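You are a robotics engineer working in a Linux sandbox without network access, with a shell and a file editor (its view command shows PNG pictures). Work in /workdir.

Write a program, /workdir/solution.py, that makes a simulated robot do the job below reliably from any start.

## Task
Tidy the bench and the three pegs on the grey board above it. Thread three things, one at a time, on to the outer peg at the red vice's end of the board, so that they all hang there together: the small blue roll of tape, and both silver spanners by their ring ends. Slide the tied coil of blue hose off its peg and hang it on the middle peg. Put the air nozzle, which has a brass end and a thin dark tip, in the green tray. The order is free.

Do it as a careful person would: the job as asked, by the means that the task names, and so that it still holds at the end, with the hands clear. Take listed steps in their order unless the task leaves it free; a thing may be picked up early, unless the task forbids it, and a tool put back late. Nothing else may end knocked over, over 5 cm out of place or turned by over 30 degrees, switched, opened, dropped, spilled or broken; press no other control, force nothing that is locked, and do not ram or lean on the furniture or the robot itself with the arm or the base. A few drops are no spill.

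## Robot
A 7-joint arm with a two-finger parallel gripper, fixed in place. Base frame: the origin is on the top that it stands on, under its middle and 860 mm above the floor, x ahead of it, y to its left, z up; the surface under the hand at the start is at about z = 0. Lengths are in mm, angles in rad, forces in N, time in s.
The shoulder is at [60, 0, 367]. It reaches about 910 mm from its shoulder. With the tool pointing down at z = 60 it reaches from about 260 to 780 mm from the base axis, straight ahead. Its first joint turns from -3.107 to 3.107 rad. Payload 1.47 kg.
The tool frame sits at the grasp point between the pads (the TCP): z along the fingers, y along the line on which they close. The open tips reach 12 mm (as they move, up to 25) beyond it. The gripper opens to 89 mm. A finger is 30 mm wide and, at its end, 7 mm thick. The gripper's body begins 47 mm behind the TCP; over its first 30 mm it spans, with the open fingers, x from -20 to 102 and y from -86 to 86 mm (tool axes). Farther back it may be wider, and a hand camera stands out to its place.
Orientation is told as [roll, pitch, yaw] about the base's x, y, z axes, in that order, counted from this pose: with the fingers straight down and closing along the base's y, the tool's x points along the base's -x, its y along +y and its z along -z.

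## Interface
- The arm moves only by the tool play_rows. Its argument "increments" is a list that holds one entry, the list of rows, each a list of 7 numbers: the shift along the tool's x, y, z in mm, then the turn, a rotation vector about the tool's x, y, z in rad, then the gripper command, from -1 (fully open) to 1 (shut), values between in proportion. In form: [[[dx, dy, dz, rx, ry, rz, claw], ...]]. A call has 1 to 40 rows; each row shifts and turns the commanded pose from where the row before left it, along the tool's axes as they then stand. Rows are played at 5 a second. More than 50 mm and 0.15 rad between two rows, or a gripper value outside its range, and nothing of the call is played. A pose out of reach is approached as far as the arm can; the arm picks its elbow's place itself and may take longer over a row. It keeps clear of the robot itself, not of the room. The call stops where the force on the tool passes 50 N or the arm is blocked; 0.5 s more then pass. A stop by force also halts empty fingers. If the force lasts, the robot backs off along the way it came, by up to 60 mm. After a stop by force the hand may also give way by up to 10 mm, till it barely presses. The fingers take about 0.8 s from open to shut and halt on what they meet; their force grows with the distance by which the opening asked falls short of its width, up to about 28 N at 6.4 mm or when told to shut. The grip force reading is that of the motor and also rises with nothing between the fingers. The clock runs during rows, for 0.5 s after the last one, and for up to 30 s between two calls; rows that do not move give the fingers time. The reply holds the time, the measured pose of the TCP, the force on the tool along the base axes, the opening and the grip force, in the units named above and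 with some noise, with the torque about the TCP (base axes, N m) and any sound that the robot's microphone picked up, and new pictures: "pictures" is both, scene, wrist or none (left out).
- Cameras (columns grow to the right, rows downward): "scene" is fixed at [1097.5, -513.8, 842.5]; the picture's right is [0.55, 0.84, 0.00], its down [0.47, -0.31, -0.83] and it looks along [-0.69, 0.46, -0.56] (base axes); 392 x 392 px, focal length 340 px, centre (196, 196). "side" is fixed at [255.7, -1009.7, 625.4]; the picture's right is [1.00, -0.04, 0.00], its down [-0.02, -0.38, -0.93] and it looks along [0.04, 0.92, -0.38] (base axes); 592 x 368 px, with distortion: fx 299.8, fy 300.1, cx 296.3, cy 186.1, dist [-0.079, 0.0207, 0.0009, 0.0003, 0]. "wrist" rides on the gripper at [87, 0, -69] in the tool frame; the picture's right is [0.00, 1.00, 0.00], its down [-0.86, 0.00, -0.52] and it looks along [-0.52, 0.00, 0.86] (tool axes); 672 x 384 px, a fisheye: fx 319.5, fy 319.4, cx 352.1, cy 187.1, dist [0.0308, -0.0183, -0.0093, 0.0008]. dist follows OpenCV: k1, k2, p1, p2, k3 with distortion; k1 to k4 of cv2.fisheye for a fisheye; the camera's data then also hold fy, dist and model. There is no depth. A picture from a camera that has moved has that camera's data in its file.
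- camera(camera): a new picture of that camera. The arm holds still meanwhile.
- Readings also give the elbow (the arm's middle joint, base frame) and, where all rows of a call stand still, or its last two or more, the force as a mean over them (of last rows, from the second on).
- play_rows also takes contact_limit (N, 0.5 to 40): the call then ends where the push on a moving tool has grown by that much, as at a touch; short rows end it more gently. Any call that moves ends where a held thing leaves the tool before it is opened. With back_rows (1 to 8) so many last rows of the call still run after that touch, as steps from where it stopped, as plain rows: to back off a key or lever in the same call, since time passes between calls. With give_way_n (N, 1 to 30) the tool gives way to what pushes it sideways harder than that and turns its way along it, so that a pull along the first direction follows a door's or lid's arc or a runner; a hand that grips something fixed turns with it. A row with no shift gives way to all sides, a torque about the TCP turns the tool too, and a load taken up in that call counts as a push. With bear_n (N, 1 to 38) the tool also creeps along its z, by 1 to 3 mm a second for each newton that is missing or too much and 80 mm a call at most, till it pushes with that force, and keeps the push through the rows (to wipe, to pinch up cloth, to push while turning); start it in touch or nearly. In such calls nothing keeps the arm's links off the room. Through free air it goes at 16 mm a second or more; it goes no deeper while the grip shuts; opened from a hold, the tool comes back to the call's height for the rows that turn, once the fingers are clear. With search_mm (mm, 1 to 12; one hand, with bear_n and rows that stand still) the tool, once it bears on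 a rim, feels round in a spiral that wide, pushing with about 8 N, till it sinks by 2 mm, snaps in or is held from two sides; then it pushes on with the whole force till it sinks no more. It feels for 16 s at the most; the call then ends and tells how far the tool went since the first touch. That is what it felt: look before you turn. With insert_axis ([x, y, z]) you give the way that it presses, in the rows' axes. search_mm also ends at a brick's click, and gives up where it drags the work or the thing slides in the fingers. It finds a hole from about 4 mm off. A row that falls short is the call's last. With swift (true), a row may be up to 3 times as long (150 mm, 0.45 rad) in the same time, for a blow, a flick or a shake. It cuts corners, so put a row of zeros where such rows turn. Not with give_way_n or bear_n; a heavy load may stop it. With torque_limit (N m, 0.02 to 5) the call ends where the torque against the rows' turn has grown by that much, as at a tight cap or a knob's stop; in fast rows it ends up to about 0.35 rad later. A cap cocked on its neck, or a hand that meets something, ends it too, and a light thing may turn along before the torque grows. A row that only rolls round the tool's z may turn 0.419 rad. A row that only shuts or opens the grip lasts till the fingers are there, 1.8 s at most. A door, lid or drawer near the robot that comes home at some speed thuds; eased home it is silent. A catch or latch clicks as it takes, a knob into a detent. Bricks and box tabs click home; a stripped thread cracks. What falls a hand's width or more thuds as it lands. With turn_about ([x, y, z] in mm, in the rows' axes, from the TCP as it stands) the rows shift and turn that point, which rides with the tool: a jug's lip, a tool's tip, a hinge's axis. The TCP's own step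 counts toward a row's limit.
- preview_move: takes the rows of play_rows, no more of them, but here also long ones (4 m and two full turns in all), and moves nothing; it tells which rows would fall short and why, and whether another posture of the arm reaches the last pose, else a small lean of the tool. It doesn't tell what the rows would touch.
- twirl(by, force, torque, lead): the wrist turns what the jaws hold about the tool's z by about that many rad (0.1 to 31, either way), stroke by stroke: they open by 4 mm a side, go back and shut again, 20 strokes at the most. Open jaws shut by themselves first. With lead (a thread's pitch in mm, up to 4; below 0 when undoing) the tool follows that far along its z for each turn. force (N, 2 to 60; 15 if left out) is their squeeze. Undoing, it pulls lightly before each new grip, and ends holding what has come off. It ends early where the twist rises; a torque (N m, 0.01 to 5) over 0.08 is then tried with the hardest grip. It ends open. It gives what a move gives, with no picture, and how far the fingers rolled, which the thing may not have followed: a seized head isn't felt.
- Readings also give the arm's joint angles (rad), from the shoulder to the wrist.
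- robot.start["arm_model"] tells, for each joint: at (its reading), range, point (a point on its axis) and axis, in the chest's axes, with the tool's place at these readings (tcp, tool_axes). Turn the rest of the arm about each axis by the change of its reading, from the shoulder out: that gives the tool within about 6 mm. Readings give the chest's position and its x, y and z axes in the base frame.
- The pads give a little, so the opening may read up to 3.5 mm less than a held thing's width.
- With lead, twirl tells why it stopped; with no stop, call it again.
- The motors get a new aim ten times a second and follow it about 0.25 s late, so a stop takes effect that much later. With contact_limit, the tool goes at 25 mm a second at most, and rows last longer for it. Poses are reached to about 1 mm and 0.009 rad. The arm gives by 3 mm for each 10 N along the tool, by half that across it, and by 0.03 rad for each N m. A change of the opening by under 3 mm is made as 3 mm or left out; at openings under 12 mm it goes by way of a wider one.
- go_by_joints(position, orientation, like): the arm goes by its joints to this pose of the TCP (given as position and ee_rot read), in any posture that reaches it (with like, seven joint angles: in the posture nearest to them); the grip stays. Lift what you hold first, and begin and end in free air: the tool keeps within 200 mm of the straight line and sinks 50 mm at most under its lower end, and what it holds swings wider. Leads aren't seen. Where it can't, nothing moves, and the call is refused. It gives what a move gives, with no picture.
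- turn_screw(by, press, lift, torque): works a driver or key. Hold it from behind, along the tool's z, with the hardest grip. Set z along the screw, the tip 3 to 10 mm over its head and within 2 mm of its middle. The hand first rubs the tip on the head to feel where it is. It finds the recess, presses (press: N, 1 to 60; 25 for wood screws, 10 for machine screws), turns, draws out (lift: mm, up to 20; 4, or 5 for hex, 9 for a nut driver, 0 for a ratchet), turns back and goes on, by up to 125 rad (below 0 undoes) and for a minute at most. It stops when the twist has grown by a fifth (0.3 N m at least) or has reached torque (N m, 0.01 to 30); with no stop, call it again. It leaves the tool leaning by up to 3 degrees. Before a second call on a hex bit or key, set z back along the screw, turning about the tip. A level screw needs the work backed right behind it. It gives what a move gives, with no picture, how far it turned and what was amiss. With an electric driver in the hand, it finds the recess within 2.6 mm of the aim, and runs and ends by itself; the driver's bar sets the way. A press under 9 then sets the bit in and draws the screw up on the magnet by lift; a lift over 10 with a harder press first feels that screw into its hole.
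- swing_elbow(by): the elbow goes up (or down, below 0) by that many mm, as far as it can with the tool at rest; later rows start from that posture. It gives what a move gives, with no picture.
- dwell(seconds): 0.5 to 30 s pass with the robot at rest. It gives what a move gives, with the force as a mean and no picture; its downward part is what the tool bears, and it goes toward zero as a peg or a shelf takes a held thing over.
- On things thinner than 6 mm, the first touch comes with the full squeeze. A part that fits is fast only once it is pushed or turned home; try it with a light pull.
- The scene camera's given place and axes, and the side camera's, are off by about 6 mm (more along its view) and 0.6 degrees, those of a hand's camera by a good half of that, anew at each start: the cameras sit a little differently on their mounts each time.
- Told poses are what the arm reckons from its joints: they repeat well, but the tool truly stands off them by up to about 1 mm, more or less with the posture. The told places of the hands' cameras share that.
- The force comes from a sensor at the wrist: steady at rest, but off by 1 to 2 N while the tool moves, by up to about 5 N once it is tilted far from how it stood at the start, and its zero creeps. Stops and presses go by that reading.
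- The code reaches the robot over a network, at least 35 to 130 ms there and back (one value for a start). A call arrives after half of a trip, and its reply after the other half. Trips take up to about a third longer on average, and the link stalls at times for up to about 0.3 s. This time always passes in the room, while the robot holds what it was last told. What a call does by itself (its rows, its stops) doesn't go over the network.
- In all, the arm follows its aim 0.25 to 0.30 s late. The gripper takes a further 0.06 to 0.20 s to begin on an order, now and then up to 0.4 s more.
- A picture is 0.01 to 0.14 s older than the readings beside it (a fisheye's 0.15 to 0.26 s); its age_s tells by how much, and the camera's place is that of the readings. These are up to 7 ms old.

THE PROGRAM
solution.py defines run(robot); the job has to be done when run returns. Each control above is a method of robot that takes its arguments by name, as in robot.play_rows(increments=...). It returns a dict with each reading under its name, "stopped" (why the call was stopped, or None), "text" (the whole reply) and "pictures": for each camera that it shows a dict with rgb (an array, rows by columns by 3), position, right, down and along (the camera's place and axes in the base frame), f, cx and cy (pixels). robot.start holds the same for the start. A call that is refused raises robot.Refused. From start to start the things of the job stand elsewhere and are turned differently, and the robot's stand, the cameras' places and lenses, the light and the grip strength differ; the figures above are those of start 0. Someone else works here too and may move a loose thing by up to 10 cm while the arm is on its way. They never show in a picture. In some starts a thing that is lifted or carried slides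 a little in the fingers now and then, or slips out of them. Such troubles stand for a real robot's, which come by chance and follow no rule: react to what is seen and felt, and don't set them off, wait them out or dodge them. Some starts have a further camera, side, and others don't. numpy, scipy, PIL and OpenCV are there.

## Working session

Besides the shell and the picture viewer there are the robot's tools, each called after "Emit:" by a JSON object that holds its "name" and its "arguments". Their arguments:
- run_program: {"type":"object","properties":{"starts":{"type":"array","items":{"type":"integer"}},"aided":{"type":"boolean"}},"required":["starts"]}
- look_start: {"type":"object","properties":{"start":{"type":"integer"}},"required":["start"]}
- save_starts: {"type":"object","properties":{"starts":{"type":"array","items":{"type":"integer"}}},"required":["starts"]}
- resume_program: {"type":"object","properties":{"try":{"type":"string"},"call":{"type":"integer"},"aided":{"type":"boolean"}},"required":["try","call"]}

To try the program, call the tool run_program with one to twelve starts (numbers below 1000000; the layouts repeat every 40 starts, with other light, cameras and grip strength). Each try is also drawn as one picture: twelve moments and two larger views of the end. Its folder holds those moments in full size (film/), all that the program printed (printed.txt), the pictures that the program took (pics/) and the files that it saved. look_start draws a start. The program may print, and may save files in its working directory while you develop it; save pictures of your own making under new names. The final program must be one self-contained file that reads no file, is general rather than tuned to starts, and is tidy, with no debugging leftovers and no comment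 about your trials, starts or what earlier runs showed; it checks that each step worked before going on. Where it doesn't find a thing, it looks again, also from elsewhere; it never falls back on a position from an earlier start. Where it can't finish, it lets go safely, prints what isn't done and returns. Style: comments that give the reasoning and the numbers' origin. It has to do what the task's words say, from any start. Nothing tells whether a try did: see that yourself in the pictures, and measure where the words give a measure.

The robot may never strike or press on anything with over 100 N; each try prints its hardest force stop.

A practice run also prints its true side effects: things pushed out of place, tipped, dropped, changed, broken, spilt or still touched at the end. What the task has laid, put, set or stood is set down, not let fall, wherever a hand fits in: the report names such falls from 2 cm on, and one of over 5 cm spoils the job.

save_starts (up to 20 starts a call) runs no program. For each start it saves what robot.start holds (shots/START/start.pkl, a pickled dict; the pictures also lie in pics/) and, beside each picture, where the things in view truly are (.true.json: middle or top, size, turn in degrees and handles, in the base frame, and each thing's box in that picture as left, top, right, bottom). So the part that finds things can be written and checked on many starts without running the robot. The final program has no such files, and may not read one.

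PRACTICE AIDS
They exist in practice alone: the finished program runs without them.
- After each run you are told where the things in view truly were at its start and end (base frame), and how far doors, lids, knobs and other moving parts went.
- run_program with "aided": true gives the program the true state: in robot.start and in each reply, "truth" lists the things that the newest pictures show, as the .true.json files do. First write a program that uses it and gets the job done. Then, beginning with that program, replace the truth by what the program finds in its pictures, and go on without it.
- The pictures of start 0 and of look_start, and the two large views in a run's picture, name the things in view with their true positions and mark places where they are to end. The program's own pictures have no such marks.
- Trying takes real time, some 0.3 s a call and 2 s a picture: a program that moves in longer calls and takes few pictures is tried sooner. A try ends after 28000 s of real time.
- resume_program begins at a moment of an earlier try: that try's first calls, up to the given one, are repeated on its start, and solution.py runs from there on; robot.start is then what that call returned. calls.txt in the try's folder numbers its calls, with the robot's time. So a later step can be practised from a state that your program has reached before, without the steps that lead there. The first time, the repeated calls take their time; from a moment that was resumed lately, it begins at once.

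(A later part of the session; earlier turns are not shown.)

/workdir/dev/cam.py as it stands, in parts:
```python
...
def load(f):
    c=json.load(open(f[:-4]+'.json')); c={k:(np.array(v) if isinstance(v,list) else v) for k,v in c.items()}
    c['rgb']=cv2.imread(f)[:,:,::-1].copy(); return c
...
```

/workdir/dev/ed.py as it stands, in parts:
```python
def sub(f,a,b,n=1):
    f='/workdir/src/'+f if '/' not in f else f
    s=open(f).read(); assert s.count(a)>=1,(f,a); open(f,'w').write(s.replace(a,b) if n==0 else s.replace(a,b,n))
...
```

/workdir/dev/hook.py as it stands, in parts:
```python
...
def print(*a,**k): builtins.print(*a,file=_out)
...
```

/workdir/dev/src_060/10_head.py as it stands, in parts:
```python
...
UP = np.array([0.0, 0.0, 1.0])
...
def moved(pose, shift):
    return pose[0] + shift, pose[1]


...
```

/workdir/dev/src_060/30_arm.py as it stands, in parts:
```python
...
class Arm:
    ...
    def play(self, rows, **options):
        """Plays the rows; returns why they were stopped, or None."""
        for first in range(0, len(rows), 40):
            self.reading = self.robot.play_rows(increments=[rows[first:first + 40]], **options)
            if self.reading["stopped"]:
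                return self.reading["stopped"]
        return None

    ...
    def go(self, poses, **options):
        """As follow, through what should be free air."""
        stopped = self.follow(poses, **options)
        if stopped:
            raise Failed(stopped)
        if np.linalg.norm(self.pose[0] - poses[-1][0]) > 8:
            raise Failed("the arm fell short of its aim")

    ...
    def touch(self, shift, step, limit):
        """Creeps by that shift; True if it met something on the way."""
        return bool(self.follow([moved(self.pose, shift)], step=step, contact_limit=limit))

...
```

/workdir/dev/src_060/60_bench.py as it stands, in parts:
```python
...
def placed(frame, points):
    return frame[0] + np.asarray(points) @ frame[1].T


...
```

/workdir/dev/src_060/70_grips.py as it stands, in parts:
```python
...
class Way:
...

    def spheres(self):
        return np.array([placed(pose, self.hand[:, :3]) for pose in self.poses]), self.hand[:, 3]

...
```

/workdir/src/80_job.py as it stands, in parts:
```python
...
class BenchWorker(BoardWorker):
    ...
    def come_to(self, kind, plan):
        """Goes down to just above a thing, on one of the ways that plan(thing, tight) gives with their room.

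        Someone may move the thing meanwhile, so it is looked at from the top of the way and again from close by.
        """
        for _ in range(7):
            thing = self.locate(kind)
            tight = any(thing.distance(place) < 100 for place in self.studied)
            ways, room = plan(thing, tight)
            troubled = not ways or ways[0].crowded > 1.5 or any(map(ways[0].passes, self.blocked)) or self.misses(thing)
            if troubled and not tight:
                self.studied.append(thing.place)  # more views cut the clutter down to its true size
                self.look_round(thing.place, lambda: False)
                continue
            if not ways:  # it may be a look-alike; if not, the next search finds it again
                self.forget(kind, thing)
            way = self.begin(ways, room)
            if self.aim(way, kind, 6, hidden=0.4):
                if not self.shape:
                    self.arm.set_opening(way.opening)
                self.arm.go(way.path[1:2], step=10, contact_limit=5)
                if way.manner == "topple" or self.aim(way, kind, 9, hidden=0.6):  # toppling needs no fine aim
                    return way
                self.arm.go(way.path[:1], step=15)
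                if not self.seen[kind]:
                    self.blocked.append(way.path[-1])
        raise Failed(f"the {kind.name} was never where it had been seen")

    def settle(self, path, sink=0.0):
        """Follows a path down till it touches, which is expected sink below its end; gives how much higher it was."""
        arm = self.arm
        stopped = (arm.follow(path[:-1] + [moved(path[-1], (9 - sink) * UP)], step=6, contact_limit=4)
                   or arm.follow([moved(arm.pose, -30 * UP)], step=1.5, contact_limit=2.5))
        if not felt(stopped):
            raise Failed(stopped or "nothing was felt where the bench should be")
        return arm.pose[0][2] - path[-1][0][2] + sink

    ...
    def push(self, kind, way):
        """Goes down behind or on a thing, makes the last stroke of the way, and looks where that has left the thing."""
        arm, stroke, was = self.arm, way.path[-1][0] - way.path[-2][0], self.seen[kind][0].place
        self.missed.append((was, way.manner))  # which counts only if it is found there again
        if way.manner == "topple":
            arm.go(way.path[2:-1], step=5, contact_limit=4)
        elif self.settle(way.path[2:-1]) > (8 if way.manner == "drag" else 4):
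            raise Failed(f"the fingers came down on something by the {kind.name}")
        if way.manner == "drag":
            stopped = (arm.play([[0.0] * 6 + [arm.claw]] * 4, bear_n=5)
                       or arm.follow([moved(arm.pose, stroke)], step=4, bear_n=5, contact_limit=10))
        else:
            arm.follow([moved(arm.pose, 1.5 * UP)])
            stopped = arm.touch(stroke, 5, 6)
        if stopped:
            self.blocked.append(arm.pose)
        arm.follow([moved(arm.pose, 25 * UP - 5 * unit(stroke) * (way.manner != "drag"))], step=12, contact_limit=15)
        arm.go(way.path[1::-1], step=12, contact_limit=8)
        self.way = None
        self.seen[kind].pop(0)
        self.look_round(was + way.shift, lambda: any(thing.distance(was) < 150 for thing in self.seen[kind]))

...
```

View /workdir/runs/061_start1050/film.png

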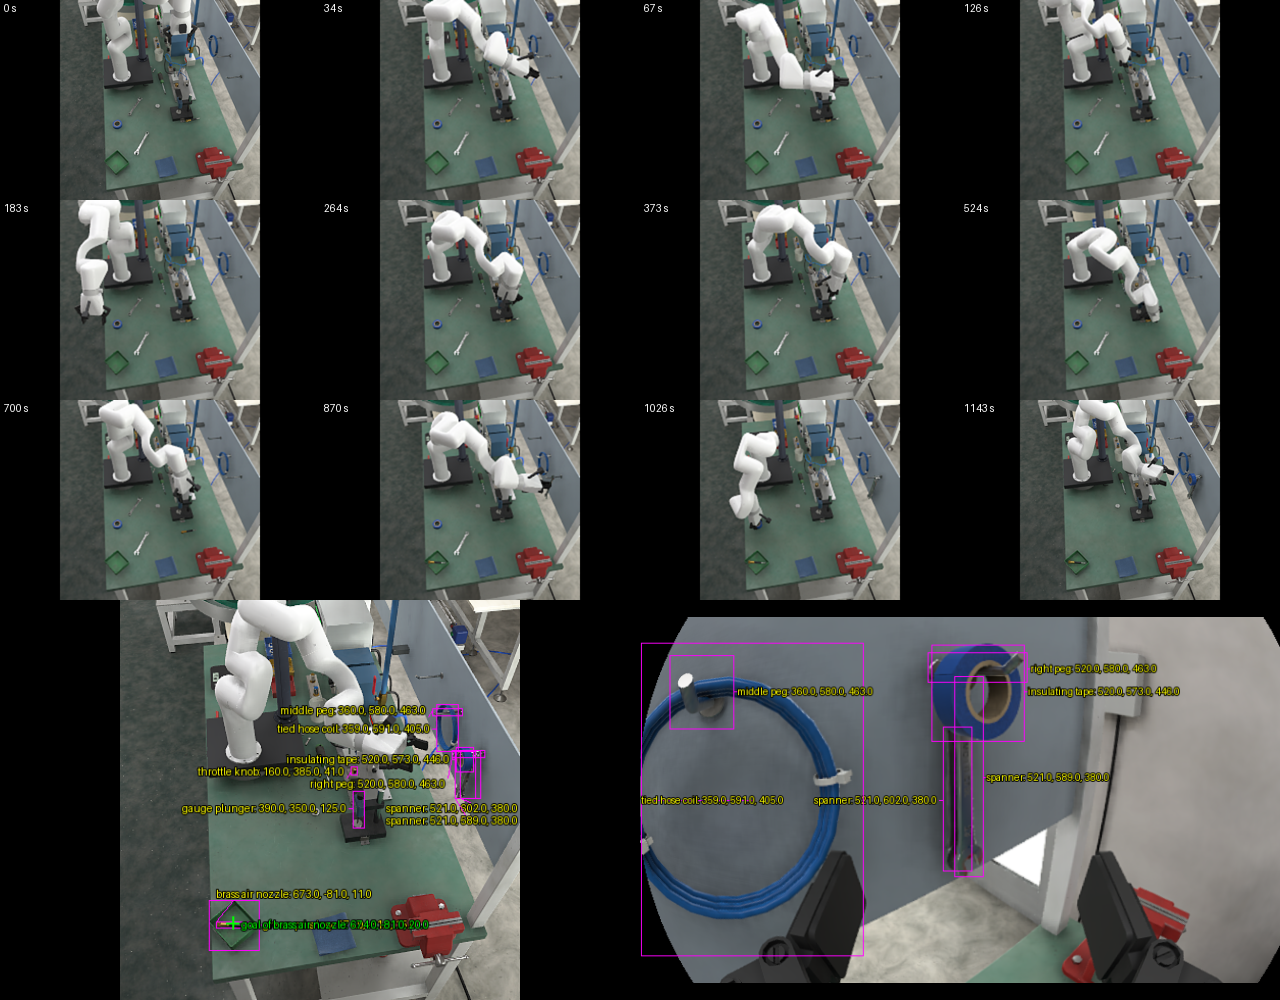

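```bash
cd /workdir; awk '$2>240 && $2<720' runs/061_start1050/calls.txt | awk '{n=$4; if(n=="go_by_joints"){g++} else { if(g){printf "[%d joints] ",g; g=0}; $3=""; printf "%s; ",$0}}' | sed 's/play_rows/p/g' | fold -w 200; ls runs/061_start1050/pics | wc -l; python3 - <<'E'
import json,glob
for f in sorted(glob.glob('/workdir/runs/061_start1050/pics/*wrist.json')):
    j=json.load(open(f)); n=int(f.split('/')[-1][:3])
    if 15<n<50: print(n,[round(x) for x in j['position']],j.get('time',''),end=' | ')
E
```

```text
134 251.0  p; 135 252.5  p; [9 joints] 145 268.7  p; 146 269.8  p; [1 joints] 148 276.4  p; 149 278.4  p; 150 287.9  p; 151 288.9  p; 152 292.5  p; 153 294.2  p; 154 295.6  p; 155 299.4  p; 156 301.0 
 p; 157 313.1  p; [7 joints] 165 323.2  p; 166 324.0  p; 167 330.9  p; [7 joints] 175 348.6  p; 176 350.4  p; 177 359.7  p; 178 360.5  p; 179 362.3  p; 180 363.1  p; 181 372.8  p; 182 374.4  p; [11 jo
ints] 194 394.1  p; 195 396.1  p; 196 405.5  p; 197 406.3  p; 198 409.7  p; 199 411.8  p; 200 413.2  p; 201 414.1  p; 202 415.7  p; 203 426.9  p; [4 joints] 208 433.3  p; 209 434.1  p; 210 439.7  p; [
3 joints] 214 456.8  p; 215 458.7  p; 216 469.3  p; 217 470.1  p; 218 473.9  p; 219 474.7  p; 220 487.4  p; 221 488.9  p; [9 joints] 231 508.1  p; 232 510.3  p; 233 519.7  p; 234 520.5  p; 235 524.2  
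p; 236 526.2  p; 237 527.6  p; 238 528.7  p; 239 530.3  p; 240 541.6  p; [6 joints] 247 550.6  p; 248 551.4  p; 249 557.3  p; [6 joints] 256 581.9  p; 257 584.0  p; 258 593.5  p; 259 594.4  p; 260 597
.9  p; 261 600.5  p; 262 601.9  p; 263 606.1  p; 264 607.8  p; 265 620.4  p; [6 joints] 272 629.6  p; 273 630.4  p; 274 636.6  p; [6 joints] 281 652.1  p; 282 654.2  p; 283 663.6  p; 284 664.4  p; 285
 668.1  p; 286 670.8  p; 287 672.2  p; 288 676.4  p; 289 678.0  p; 290 690.4  p; [6 joints] 297 699.5  p; 298 700.4  p; 299 707.3  p; 152
18 [199, 320, 611]  | 24 [443, 354, 568]  | 30 [435, 449, 508]  | 35 [462, 468, 559]  | 44 [469, 440, 531]  | 49 [519, 443, 551]  | 
```

```bash
cd /workdir; cat > solution.py <<'E'
def run(robot):
    s = robot.start
    print(s.get("stopped"), s["position"], s["force"], s["width"])
E
```

```text
(no output)
```

Emit:
{"name": "resume_program", "arguments": {"try": "061_start1050", "call": 201}}

```text
start 1050: the program ran to its end; ended at 414 s after 0 calls; force stops 1, the hardest at 50 N; side effects: none; picture: runs/062_start1050/film.png
truly, at the start (base frame, mm): insulating tape middle [408.0, -64.0, 10.0], turned -144.0 degrees; right peg top [520.0, 580.0, 463.0], turned 0.0 degrees; spanner middle [274.0, 65.0, 4.0], turned 145.0 degrees; spanner middle [568.0, 79.0, 4.0], turned -33.0 degrees; tied hose coil middle [200.0, 582.0, 405.0], turned 0.0 degrees; middle peg top [360.0, 580.0, 463.0], turned 0.0 degrees; brass air nozzle middle [451.0, 435.0, 7.0], turned 96.0 degrees; green pass tray middle [674.0, -81.0, 15.0], turned 35.0 degrees
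truly, at the end (base frame, mm): insulating tape middle [408.0, -64.0, 10.0], turned -144.0 degrees; right peg top [520.0, 580.0, 463.0], turned 0.0 degrees; spanner middle [274.0, 65.0, 4.0], turned 145.0 degrees; spanner middle [568.0, 79.0, 4.0], turned -33.0 degrees; tied hose coil middle [359.0, 591.0, 405.0], turned 0.0 degrees; middle peg top [360.0, 580.0, 463.0], turned 0.0 degrees; brass air nozzle middle [451.0, 435.0, 7.0], turned 96.0 degrees; green pass tray middle [674.0, -81.0, 15.0], turned 35.0 degrees; gauge plunger middle [390.0, 350.0, 125.0], slid to -0.0 (shut 0.0, open 40.0); steel setting disc middle [300.0, 221.0, 5.0], turned 0.0 degrees; throttle knob middle [160.0, 385.0, 41.0], turned to 90.0 degrees (shut -90.0, open 90.0); test cylinder rod middle [144.0, 460.0, 40.0], slid to 0.0 (shut 0.0, open 60.0); vice jaw middle [810.0, 470.0, 70.0], slid to -0.0 (shut 0.0, open 80.0); blue rag middle [744.0, 199.0, 3.0], its own corners [[695.0, 140.0, 1.0], [700.0, 139.0, 3.0], [701.0, 141.0, 5.0], [696.0, 144.0, 6.0]], 27% lying open; hand valve lever middle [63.0, 387.0, 94.0], turned to -20.0 degrees (shut -20.0, open 20.0); flat screwdriver middle [100.0, 290.0, 15.0], turned 3.0 degrees
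truly, parts that move: gauge plunger slides from 0 (shut) to 40 (open) mm: -0 at the start, -0 to -0 on the way, -0 at the end; hand valve lever turns from -20 (shut) to 20 (open) degrees: -20 at the start, -20 to -20 on the way, -20 at the end; vice jaw slides from 0 (shut) to 80 (open) mm: -0 at the start, -0 to -0 on the way, -0 at the end; vice screw bar turns from 0 (shut) to 200 (open) degrees: -0 at the start, -0 to -0 on the way, -0 at the end; red air valve lever turns from 90 (shut) to 0 (open) degrees: 0 at the start, 0 to 0 on the way, 0 at the end; test cylinder rod slides from 0 (shut) to 60 (open) mm: 0 at the start, 0 to 0 on the way, 0 at the end; throttle knob turns from -90 (shut) to 90 (open) degrees: 90 at the start, 90 to 90 on the way, 90 at the end; blue release sleeve slides from 0 (shut) to 5 (open) mm: -0 at the start, -0 to -0 on the way, -0 at the end
stopped in row 2: the force on the tool changed by as much as was asked; the commanded pose now lies on the row's line, as far along as the tool got [458.6, 434.9, 43.8] [1.0, -1.5, 2.0] 6.8
```

Emit:
{"name": "resume_program", "arguments": {"try": "061_start1050", "call": 179}}

```text
start 1050: the program ran to its end; ended at 362 s after 0 calls; force stops 1, the hardest at 50 N; side effects: none; picture: runs/063_start1050/film.png
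truly, at the start (base frame, mm): insulating tape middle [408.0, -64.0, 10.0], turned -144.0 degrees; right peg top [520.0, 580.0, 463.0], turned 0.0 degrees; spanner middle [274.0, 65.0, 4.0], turned 145.0 degrees; spanner middle [568.0, 79.0, 4.0], turned -33.0 degrees; tied hose coil middle [200.0, 582.0, 405.0], turned 0.0 degrees; middle peg top [360.0, 580.0, 463.0], turned 0.0 degrees; brass air nozzle middle [451.0, 435.0, 7.0], turned 96.0 degrees; green pass tray middle [674.0, -81.0, 15.0], turned 35.0 degrees
truly, at the end (base frame, mm): insulating tape middle [408.0, -64.0, 10.0], turned -144.0 degrees; right peg top [520.0, 580.0, 463.0], turned 0.0 degrees; spanner middle [274.0, 65.0, 4.0], turned 145.0 degrees; spanner middle [568.0, 79.0, 4.0], turned -33.0 degrees; tied hose coil middle [359.0, 591.0, 405.0], turned 0.0 degrees; middle peg top [360.0, 580.0, 463.0], turned 0.0 degrees; brass air nozzle middle [451.0, 435.0, 7.0], turned 96.0 degrees; green pass tray middle [674.0, -81.0, 15.0], turned 35.0 degrees; gauge plunger middle [390.0, 350.0, 125.0], slid to -0.0 (shut 0.0, open 40.0); steel setting disc middle [300.0, 221.0, 5.0], turned 0.0 degrees; test cylinder rod middle [144.0, 460.0, 40.0], slid to 0.0 (shut 0.0, open 60.0); vice jaw middle [810.0, 470.0, 70.0], slid to -0.0 (shut 0.0, open 80.0); blue rag middle [744.0, 199.0, 3.0], its own corners [[695.0, 140.0, 1.0], [700.0, 139.0, 3.0], [701.0, 141.0, 5.0], [696.0, 144.0, 6.0]], 27% lying open; flat screwdriver middle [100.0, 290.0, 15.0], turned 3.0 degrees; vice screw bar middle [885.0, 470.0, 46.0], turned to -0.0 degrees (shut 0.0, open 200.0)
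truly, parts that move: gauge plunger slides from 0 (shut) to 40 (open) mm: -0 at the start, -0 to -0 on the way, -0 at the end; hand valve lever turns from -20 (shut) to 20 (open) degrees: -20 at the start, -20 to -20 on the way, -20 at the end; vice jaw slides from 0 (shut) to 80 (open) mm: -0 at the start, -0 to -0 on the way, -0 at the end; vice screw bar turns from 0 (shut) to 200 (open) degrees: -0 at the start, -0 to -0 on the way, -0 at the end; red air valve lever turns from 90 (shut) to 0 (open) degrees: 0 at the start, 0 to 0 on the way, 0 at the end; test cylinder rod slides from 0 (shut) to 60 (open) mm: 0 at the start, 0 to 0 on the way, 0 at the end; throttle knob turns from -90 (shut) to 90 (open) degrees: 90 at the start, 90 to 90 on the way, 90 at the end; blue release sleeve slides from 0 (shut) to 5 (open) mm: -0 at the start, -0 to -0 on the way, -0 at the end
stopped in row 4: the force on the tool passed its limit at 50 N (the readings are from after the stop); the commanded pose is now the measured one [451.7, 452.4, 86.7] [0.0, 0.0, 0.2] 23.5
```

```bash
cd /workdir; cp dev/final_061.py solution.py; ls runs/063_start1050/film runs/063_start1050/pics; grep -n "def cost_of_gap" -A6 src/*.py
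```

```text
runs/063_start1050/film:
00_0s.png
01_17s.png
02_39s.png
03_56s.png
04_79s.png
05_107s.png
06_136s.png
07_162s.png
08_208s.png
09_251s.png
10_313s.png
11_362s.png
src/20_model.py:44:def cost_of_gap(gap):
src/20_model.py-45-    """What it costs to come that near to the clutter: nothing from 15 mm on, steeply more about touching."""
src/20_model.py-46-    return np.interp(gap, [-100, -5, 5, 15], [25, 8, 1.5, 0])
src/20_model.py-47-
src/20_model.py-48-
src/20_model.py-49-class Kinematics:
src/20_model.py-50-    """The arm's model; every method takes many postures at once."""ls: cannot access 'runs/063_start1050/pics': No such file or directory
```

View /workdir/runs/063_start1050/film.png

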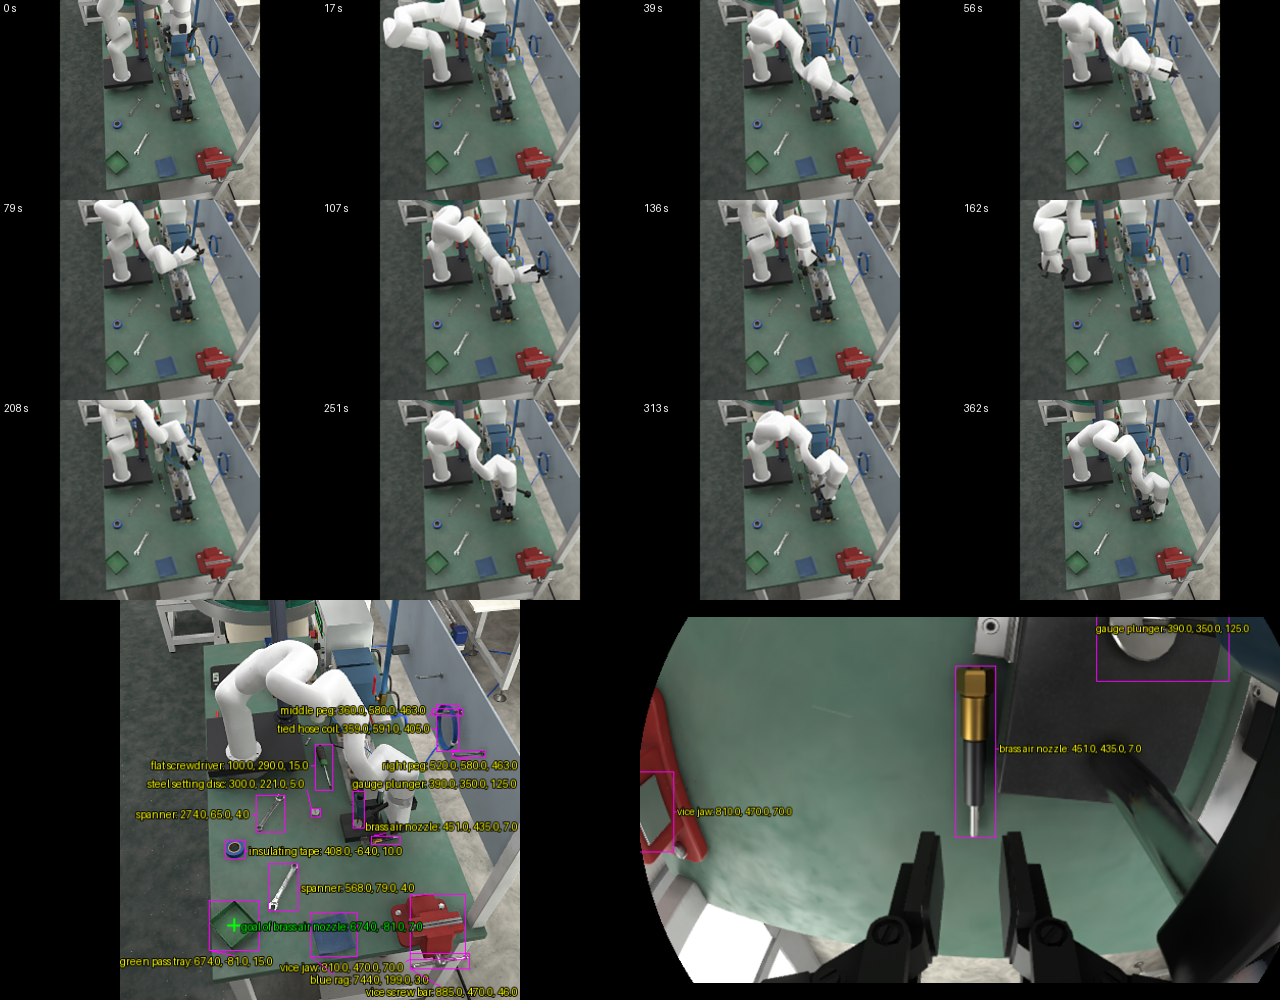

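```bash
cd /workdir; cat > solution.py <<'E'
def run(robot):
    s = robot.start
    claw = 1 - 2 * 24 / 89
    z0 = s["position"][2]
    for step in (2, 2.5, 3):
        r = robot.play_rows(increments=[[[0, 0, step, 0, 0, 0, claw]] * 25], contact_limit=4)
        print(step, r["stopped"], r["position"], r["force"], r["ft_torque"])
        r = robot.play_rows(increments=[[[0, 0, -(z0 - r["position"][2]) / 5, 0, 0, 0, claw]] * 5])
E
```

```text
(no output)
```

Emit:
{"name": "resume_program", "arguments": {"try": "061_start1050", "call": 178}}

```text
start 1050: the program ran to its end; ended at 373 s after 6 calls; force stops 0; side effects: none; picture: runs/064_start1050/film.png
truly, at the start (base frame, mm): insulating tape middle [408.0, -64.0, 10.0], turned -144.0 degrees; right peg top [520.0, 580.0, 463.0], turned 0.0 degrees; spanner middle [274.0, 65.0, 4.0], turned 145.0 degrees; spanner middle [568.0, 79.0, 4.0], turned -33.0 degrees; tied hose coil middle [200.0, 582.0, 405.0], turned 0.0 degrees; middle peg top [360.0, 580.0, 463.0], turned 0.0 degrees; brass air nozzle middle [451.0, 435.0, 7.0], turned 96.0 degrees; green pass tray middle [674.0, -81.0, 15.0], turned 35.0 degrees
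truly, at the end (base frame, mm): insulating tape middle [408.0, -64.0, 10.0], turned -144.0 degrees; right peg top [520.0, 580.0, 463.0], turned 0.0 degrees; spanner middle [274.0, 65.0, 4.0], turned 145.0 degrees; spanner middle [568.0, 79.0, 4.0], turned -33.0 degrees; tied hose coil middle [359.0, 591.0, 405.0], turned 0.0 degrees; middle peg top [360.0, 580.0, 463.0], turned 0.0 degrees; brass air nozzle middle [451.0, 435.0, 7.0], turned 96.0 degrees; green pass tray middle [674.0, -81.0, 15.0], turned 35.0 degrees; gauge plunger middle [390.0, 350.0, 125.0], slid to -0.0 (shut 0.0, open 40.0); steel setting disc middle [300.0, 221.0, 5.0], turned 0.0 degrees; test cylinder rod middle [144.0, 460.0, 40.0], slid to 0.0 (shut 0.0, open 60.0); vice jaw middle [810.0, 470.0, 70.0], slid to -0.0 (shut 0.0, open 80.0); blue rag middle [744.0, 199.0, 3.0], its own corners [[695.0, 140.0, 1.0], [700.0, 139.0, 3.0], [701.0, 141.0, 5.0], [696.0, 144.0, 6.0]], 27% lying open; flat screwdriver middle [100.0, 290.0, 15.0], turned 3.0 degrees; vice screw bar middle [885.0, 470.0, 46.0], turned to -0.0 degrees (shut 0.0, open 200.0)
truly, parts that move: gauge plunger slides from 0 (shut) to 40 (open) mm: -0 at the start, -0 to -0 on the way, -0 at the end; hand valve lever turns from -20 (shut) to 20 (open) degrees: -20 at the start, -20 to -20 on the way, -20 at the end; vice jaw slides from 0 (shut) to 80 (open) mm: -0 at the start, -0 to -0 on the way, -0 at the end; vice screw bar turns from 0 (shut) to 200 (open) degrees: -0 at the start, -0 to -0 on the way, -0 at the end; red air valve lever turns from 90 (shut) to 0 (open) degrees: 0 at the start, 0 to 0 on the way, 0 at the end; test cylinder rod slides from 0 (shut) to 60 (open) mm: 0 at the start, 0 to 0 on the way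, 0 at the end; throttle knob turns from -90 (shut) to 90 (open) degrees: 90 at the start, 90 to 90 on the way, 90 at the end; blue release sleeve slides from 0 (shut) to 5 (open) mm: -0 at the start, -0 to -0 on the way, -0 at the end
2 stopped in row 13: the force on the tool changed by as much as was asked; the commanded pose now lies on the row's line, as far along as the tool got [451.9, 451.5, 75.0] [3.2, 1.3, -1.3] [-0.04, 0.18, -0.01]
2.5 stopped in row 9: the force on the tool changed by as much as was asked; the commanded pose now lies on the row's line, as far along as the tool got [452.0, 450.3, 80.8] [3.1, 1.0, -1.2] [-0.05, 0.09, 0.04]
3 stopped in row 9: the force on the tool changed by as much as was asked; the commanded pose now lies on the row's line, as far along as the tool got [452.2, 450.1, 77.6] [4.1, 0.9, -1.4] [-0.04, 0.22, 0.04]
```

```bash
cd /workdir; cp -r src dev/src_061; grep -n "settle(\|path\[1:2\]\|touch(stroke\|path\[2:-1\]" src/80_job.py; cat > dev/e.py <<'E'
exec(open('/workdir/dev/ed.py').read())
sub('70_grips.py','''    def spheres(self):
        return np.array([placed(pose, self.hand''','''    def step(self, usual):
        """The length of rows on it. A stop comes 0.25 s late, so close by clutter 12 mm a second are enough."""
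        return min(usual, 2.5) if self.crowded > 0.5 else usual

    def spheres(self):
        return np.array([placed(pose, self.hand''')
f='80_job.py'
sub(f,'self.arm.go(way.path[1:2], step=10, contact_limit=5)','self.arm.go(way.path[1:2], step=way.step(10), contact_limit=5)',0)
sub(f,'[moved(path[-1], (9 - sink) * UP)], step=6, contact_limit=4)','[moved(path[-1], (9 - sink) * UP)], step=self.way.step(6), contact_limit=4)')
sub(f,'arm.go(way.path[2:-1], step=5, contact_limit=4)','arm.go(way.path[2:-1], step=way.step(5), contact_limit=4)')
sub(f,'arm.touch(stroke, 5, 6)','arm.touch(stroke, way.step(5), 6)')
E
python3 dev/e.py; diff -r dev/src_061 src; sh dev/mk.sh final; awk 'length>120' solution.py | wc -l; cp solution.py dev/final_065.py; grep -ho "cr[0-9.]*" runs/060_*/log.txt | sort | uniq -c | sort -k2 | tr '\n' ' '
```

```text
195:            arm.go(way.path[1:2], step=8, contact_limit=4)
377:                self.arm.go(way.path[1:2], step=10, contact_limit=5)
385:    def settle(self, path, sink=0.0):
461:            arm.go(way.path[2:-1], step=5, contact_limit=4)
462:        elif self.settle(way.path[2:-1]) > (8 if way.manner == "drag" else 4):
469:            stopped = arm.touch(stroke, 5, 6)
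484:        if self.settle(way.path[2:], sink) > (11 if self.fell_at[shape] is None else 35):
498:        if self.settle(way.path[2:]) > leeway:
510:        self.arm.go(way.path[1:2], step=10, contact_limit=5)
diff -r dev/src_061/70_grips.py src/70_grips.py
23a24,27
>     def step(self, usual):
>         """The length of rows on it. A stop comes 0.25 s late, so close by clutter 12 mm a second are enough."""
>         return min(usual, 2.5) if self.crowded > 0.5 else usual
> 
diff -r dev/src_061/80_job.py src/80_job.py
377c377
<                 self.arm.go(way.path[1:2], step=10, contact_limit=5)
---
>                 self.arm.go(way.path[1:2], step=way.step(10), contact_limit=5)
388c388
<         stopped = (arm.follow(path[:-1] + [moved(path[-1], (9 - sink) * UP)], step=6, contact_limit=4)
---
>         stopped = (arm.follow(path[:-1] + [moved(path[-1], (9 - sink) * UP)], step=self.way.step(6), contact_limit=4)
461c461
<             arm.go(way.path[2:-1], step=5, contact_limit=4)
---
>             arm.go(way.path[2:-1], step=way.step(5), contact_limit=4)
469c469
<             stopped = arm.touch(stroke, 5, 6)
---
>             stopped = arm.touch(stroke, way.step(5), 6)
510c510
<         self.arm.go(way.path[1:2], step=10, contact_limit=5)
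---
>         self.arm.go(way.path[1:2], step=way.step(10), contact_limit=5)
2110 solution.py
0
    158 cr0.0       4 cr0.1       1 cr0.2       1 cr0.3       1 cr0.4       1 cr0.5       2 cr0.6       2 cr0.9       1 cr1.1       1 cr1.2       1 cr2.8       1 cr3.1 
```

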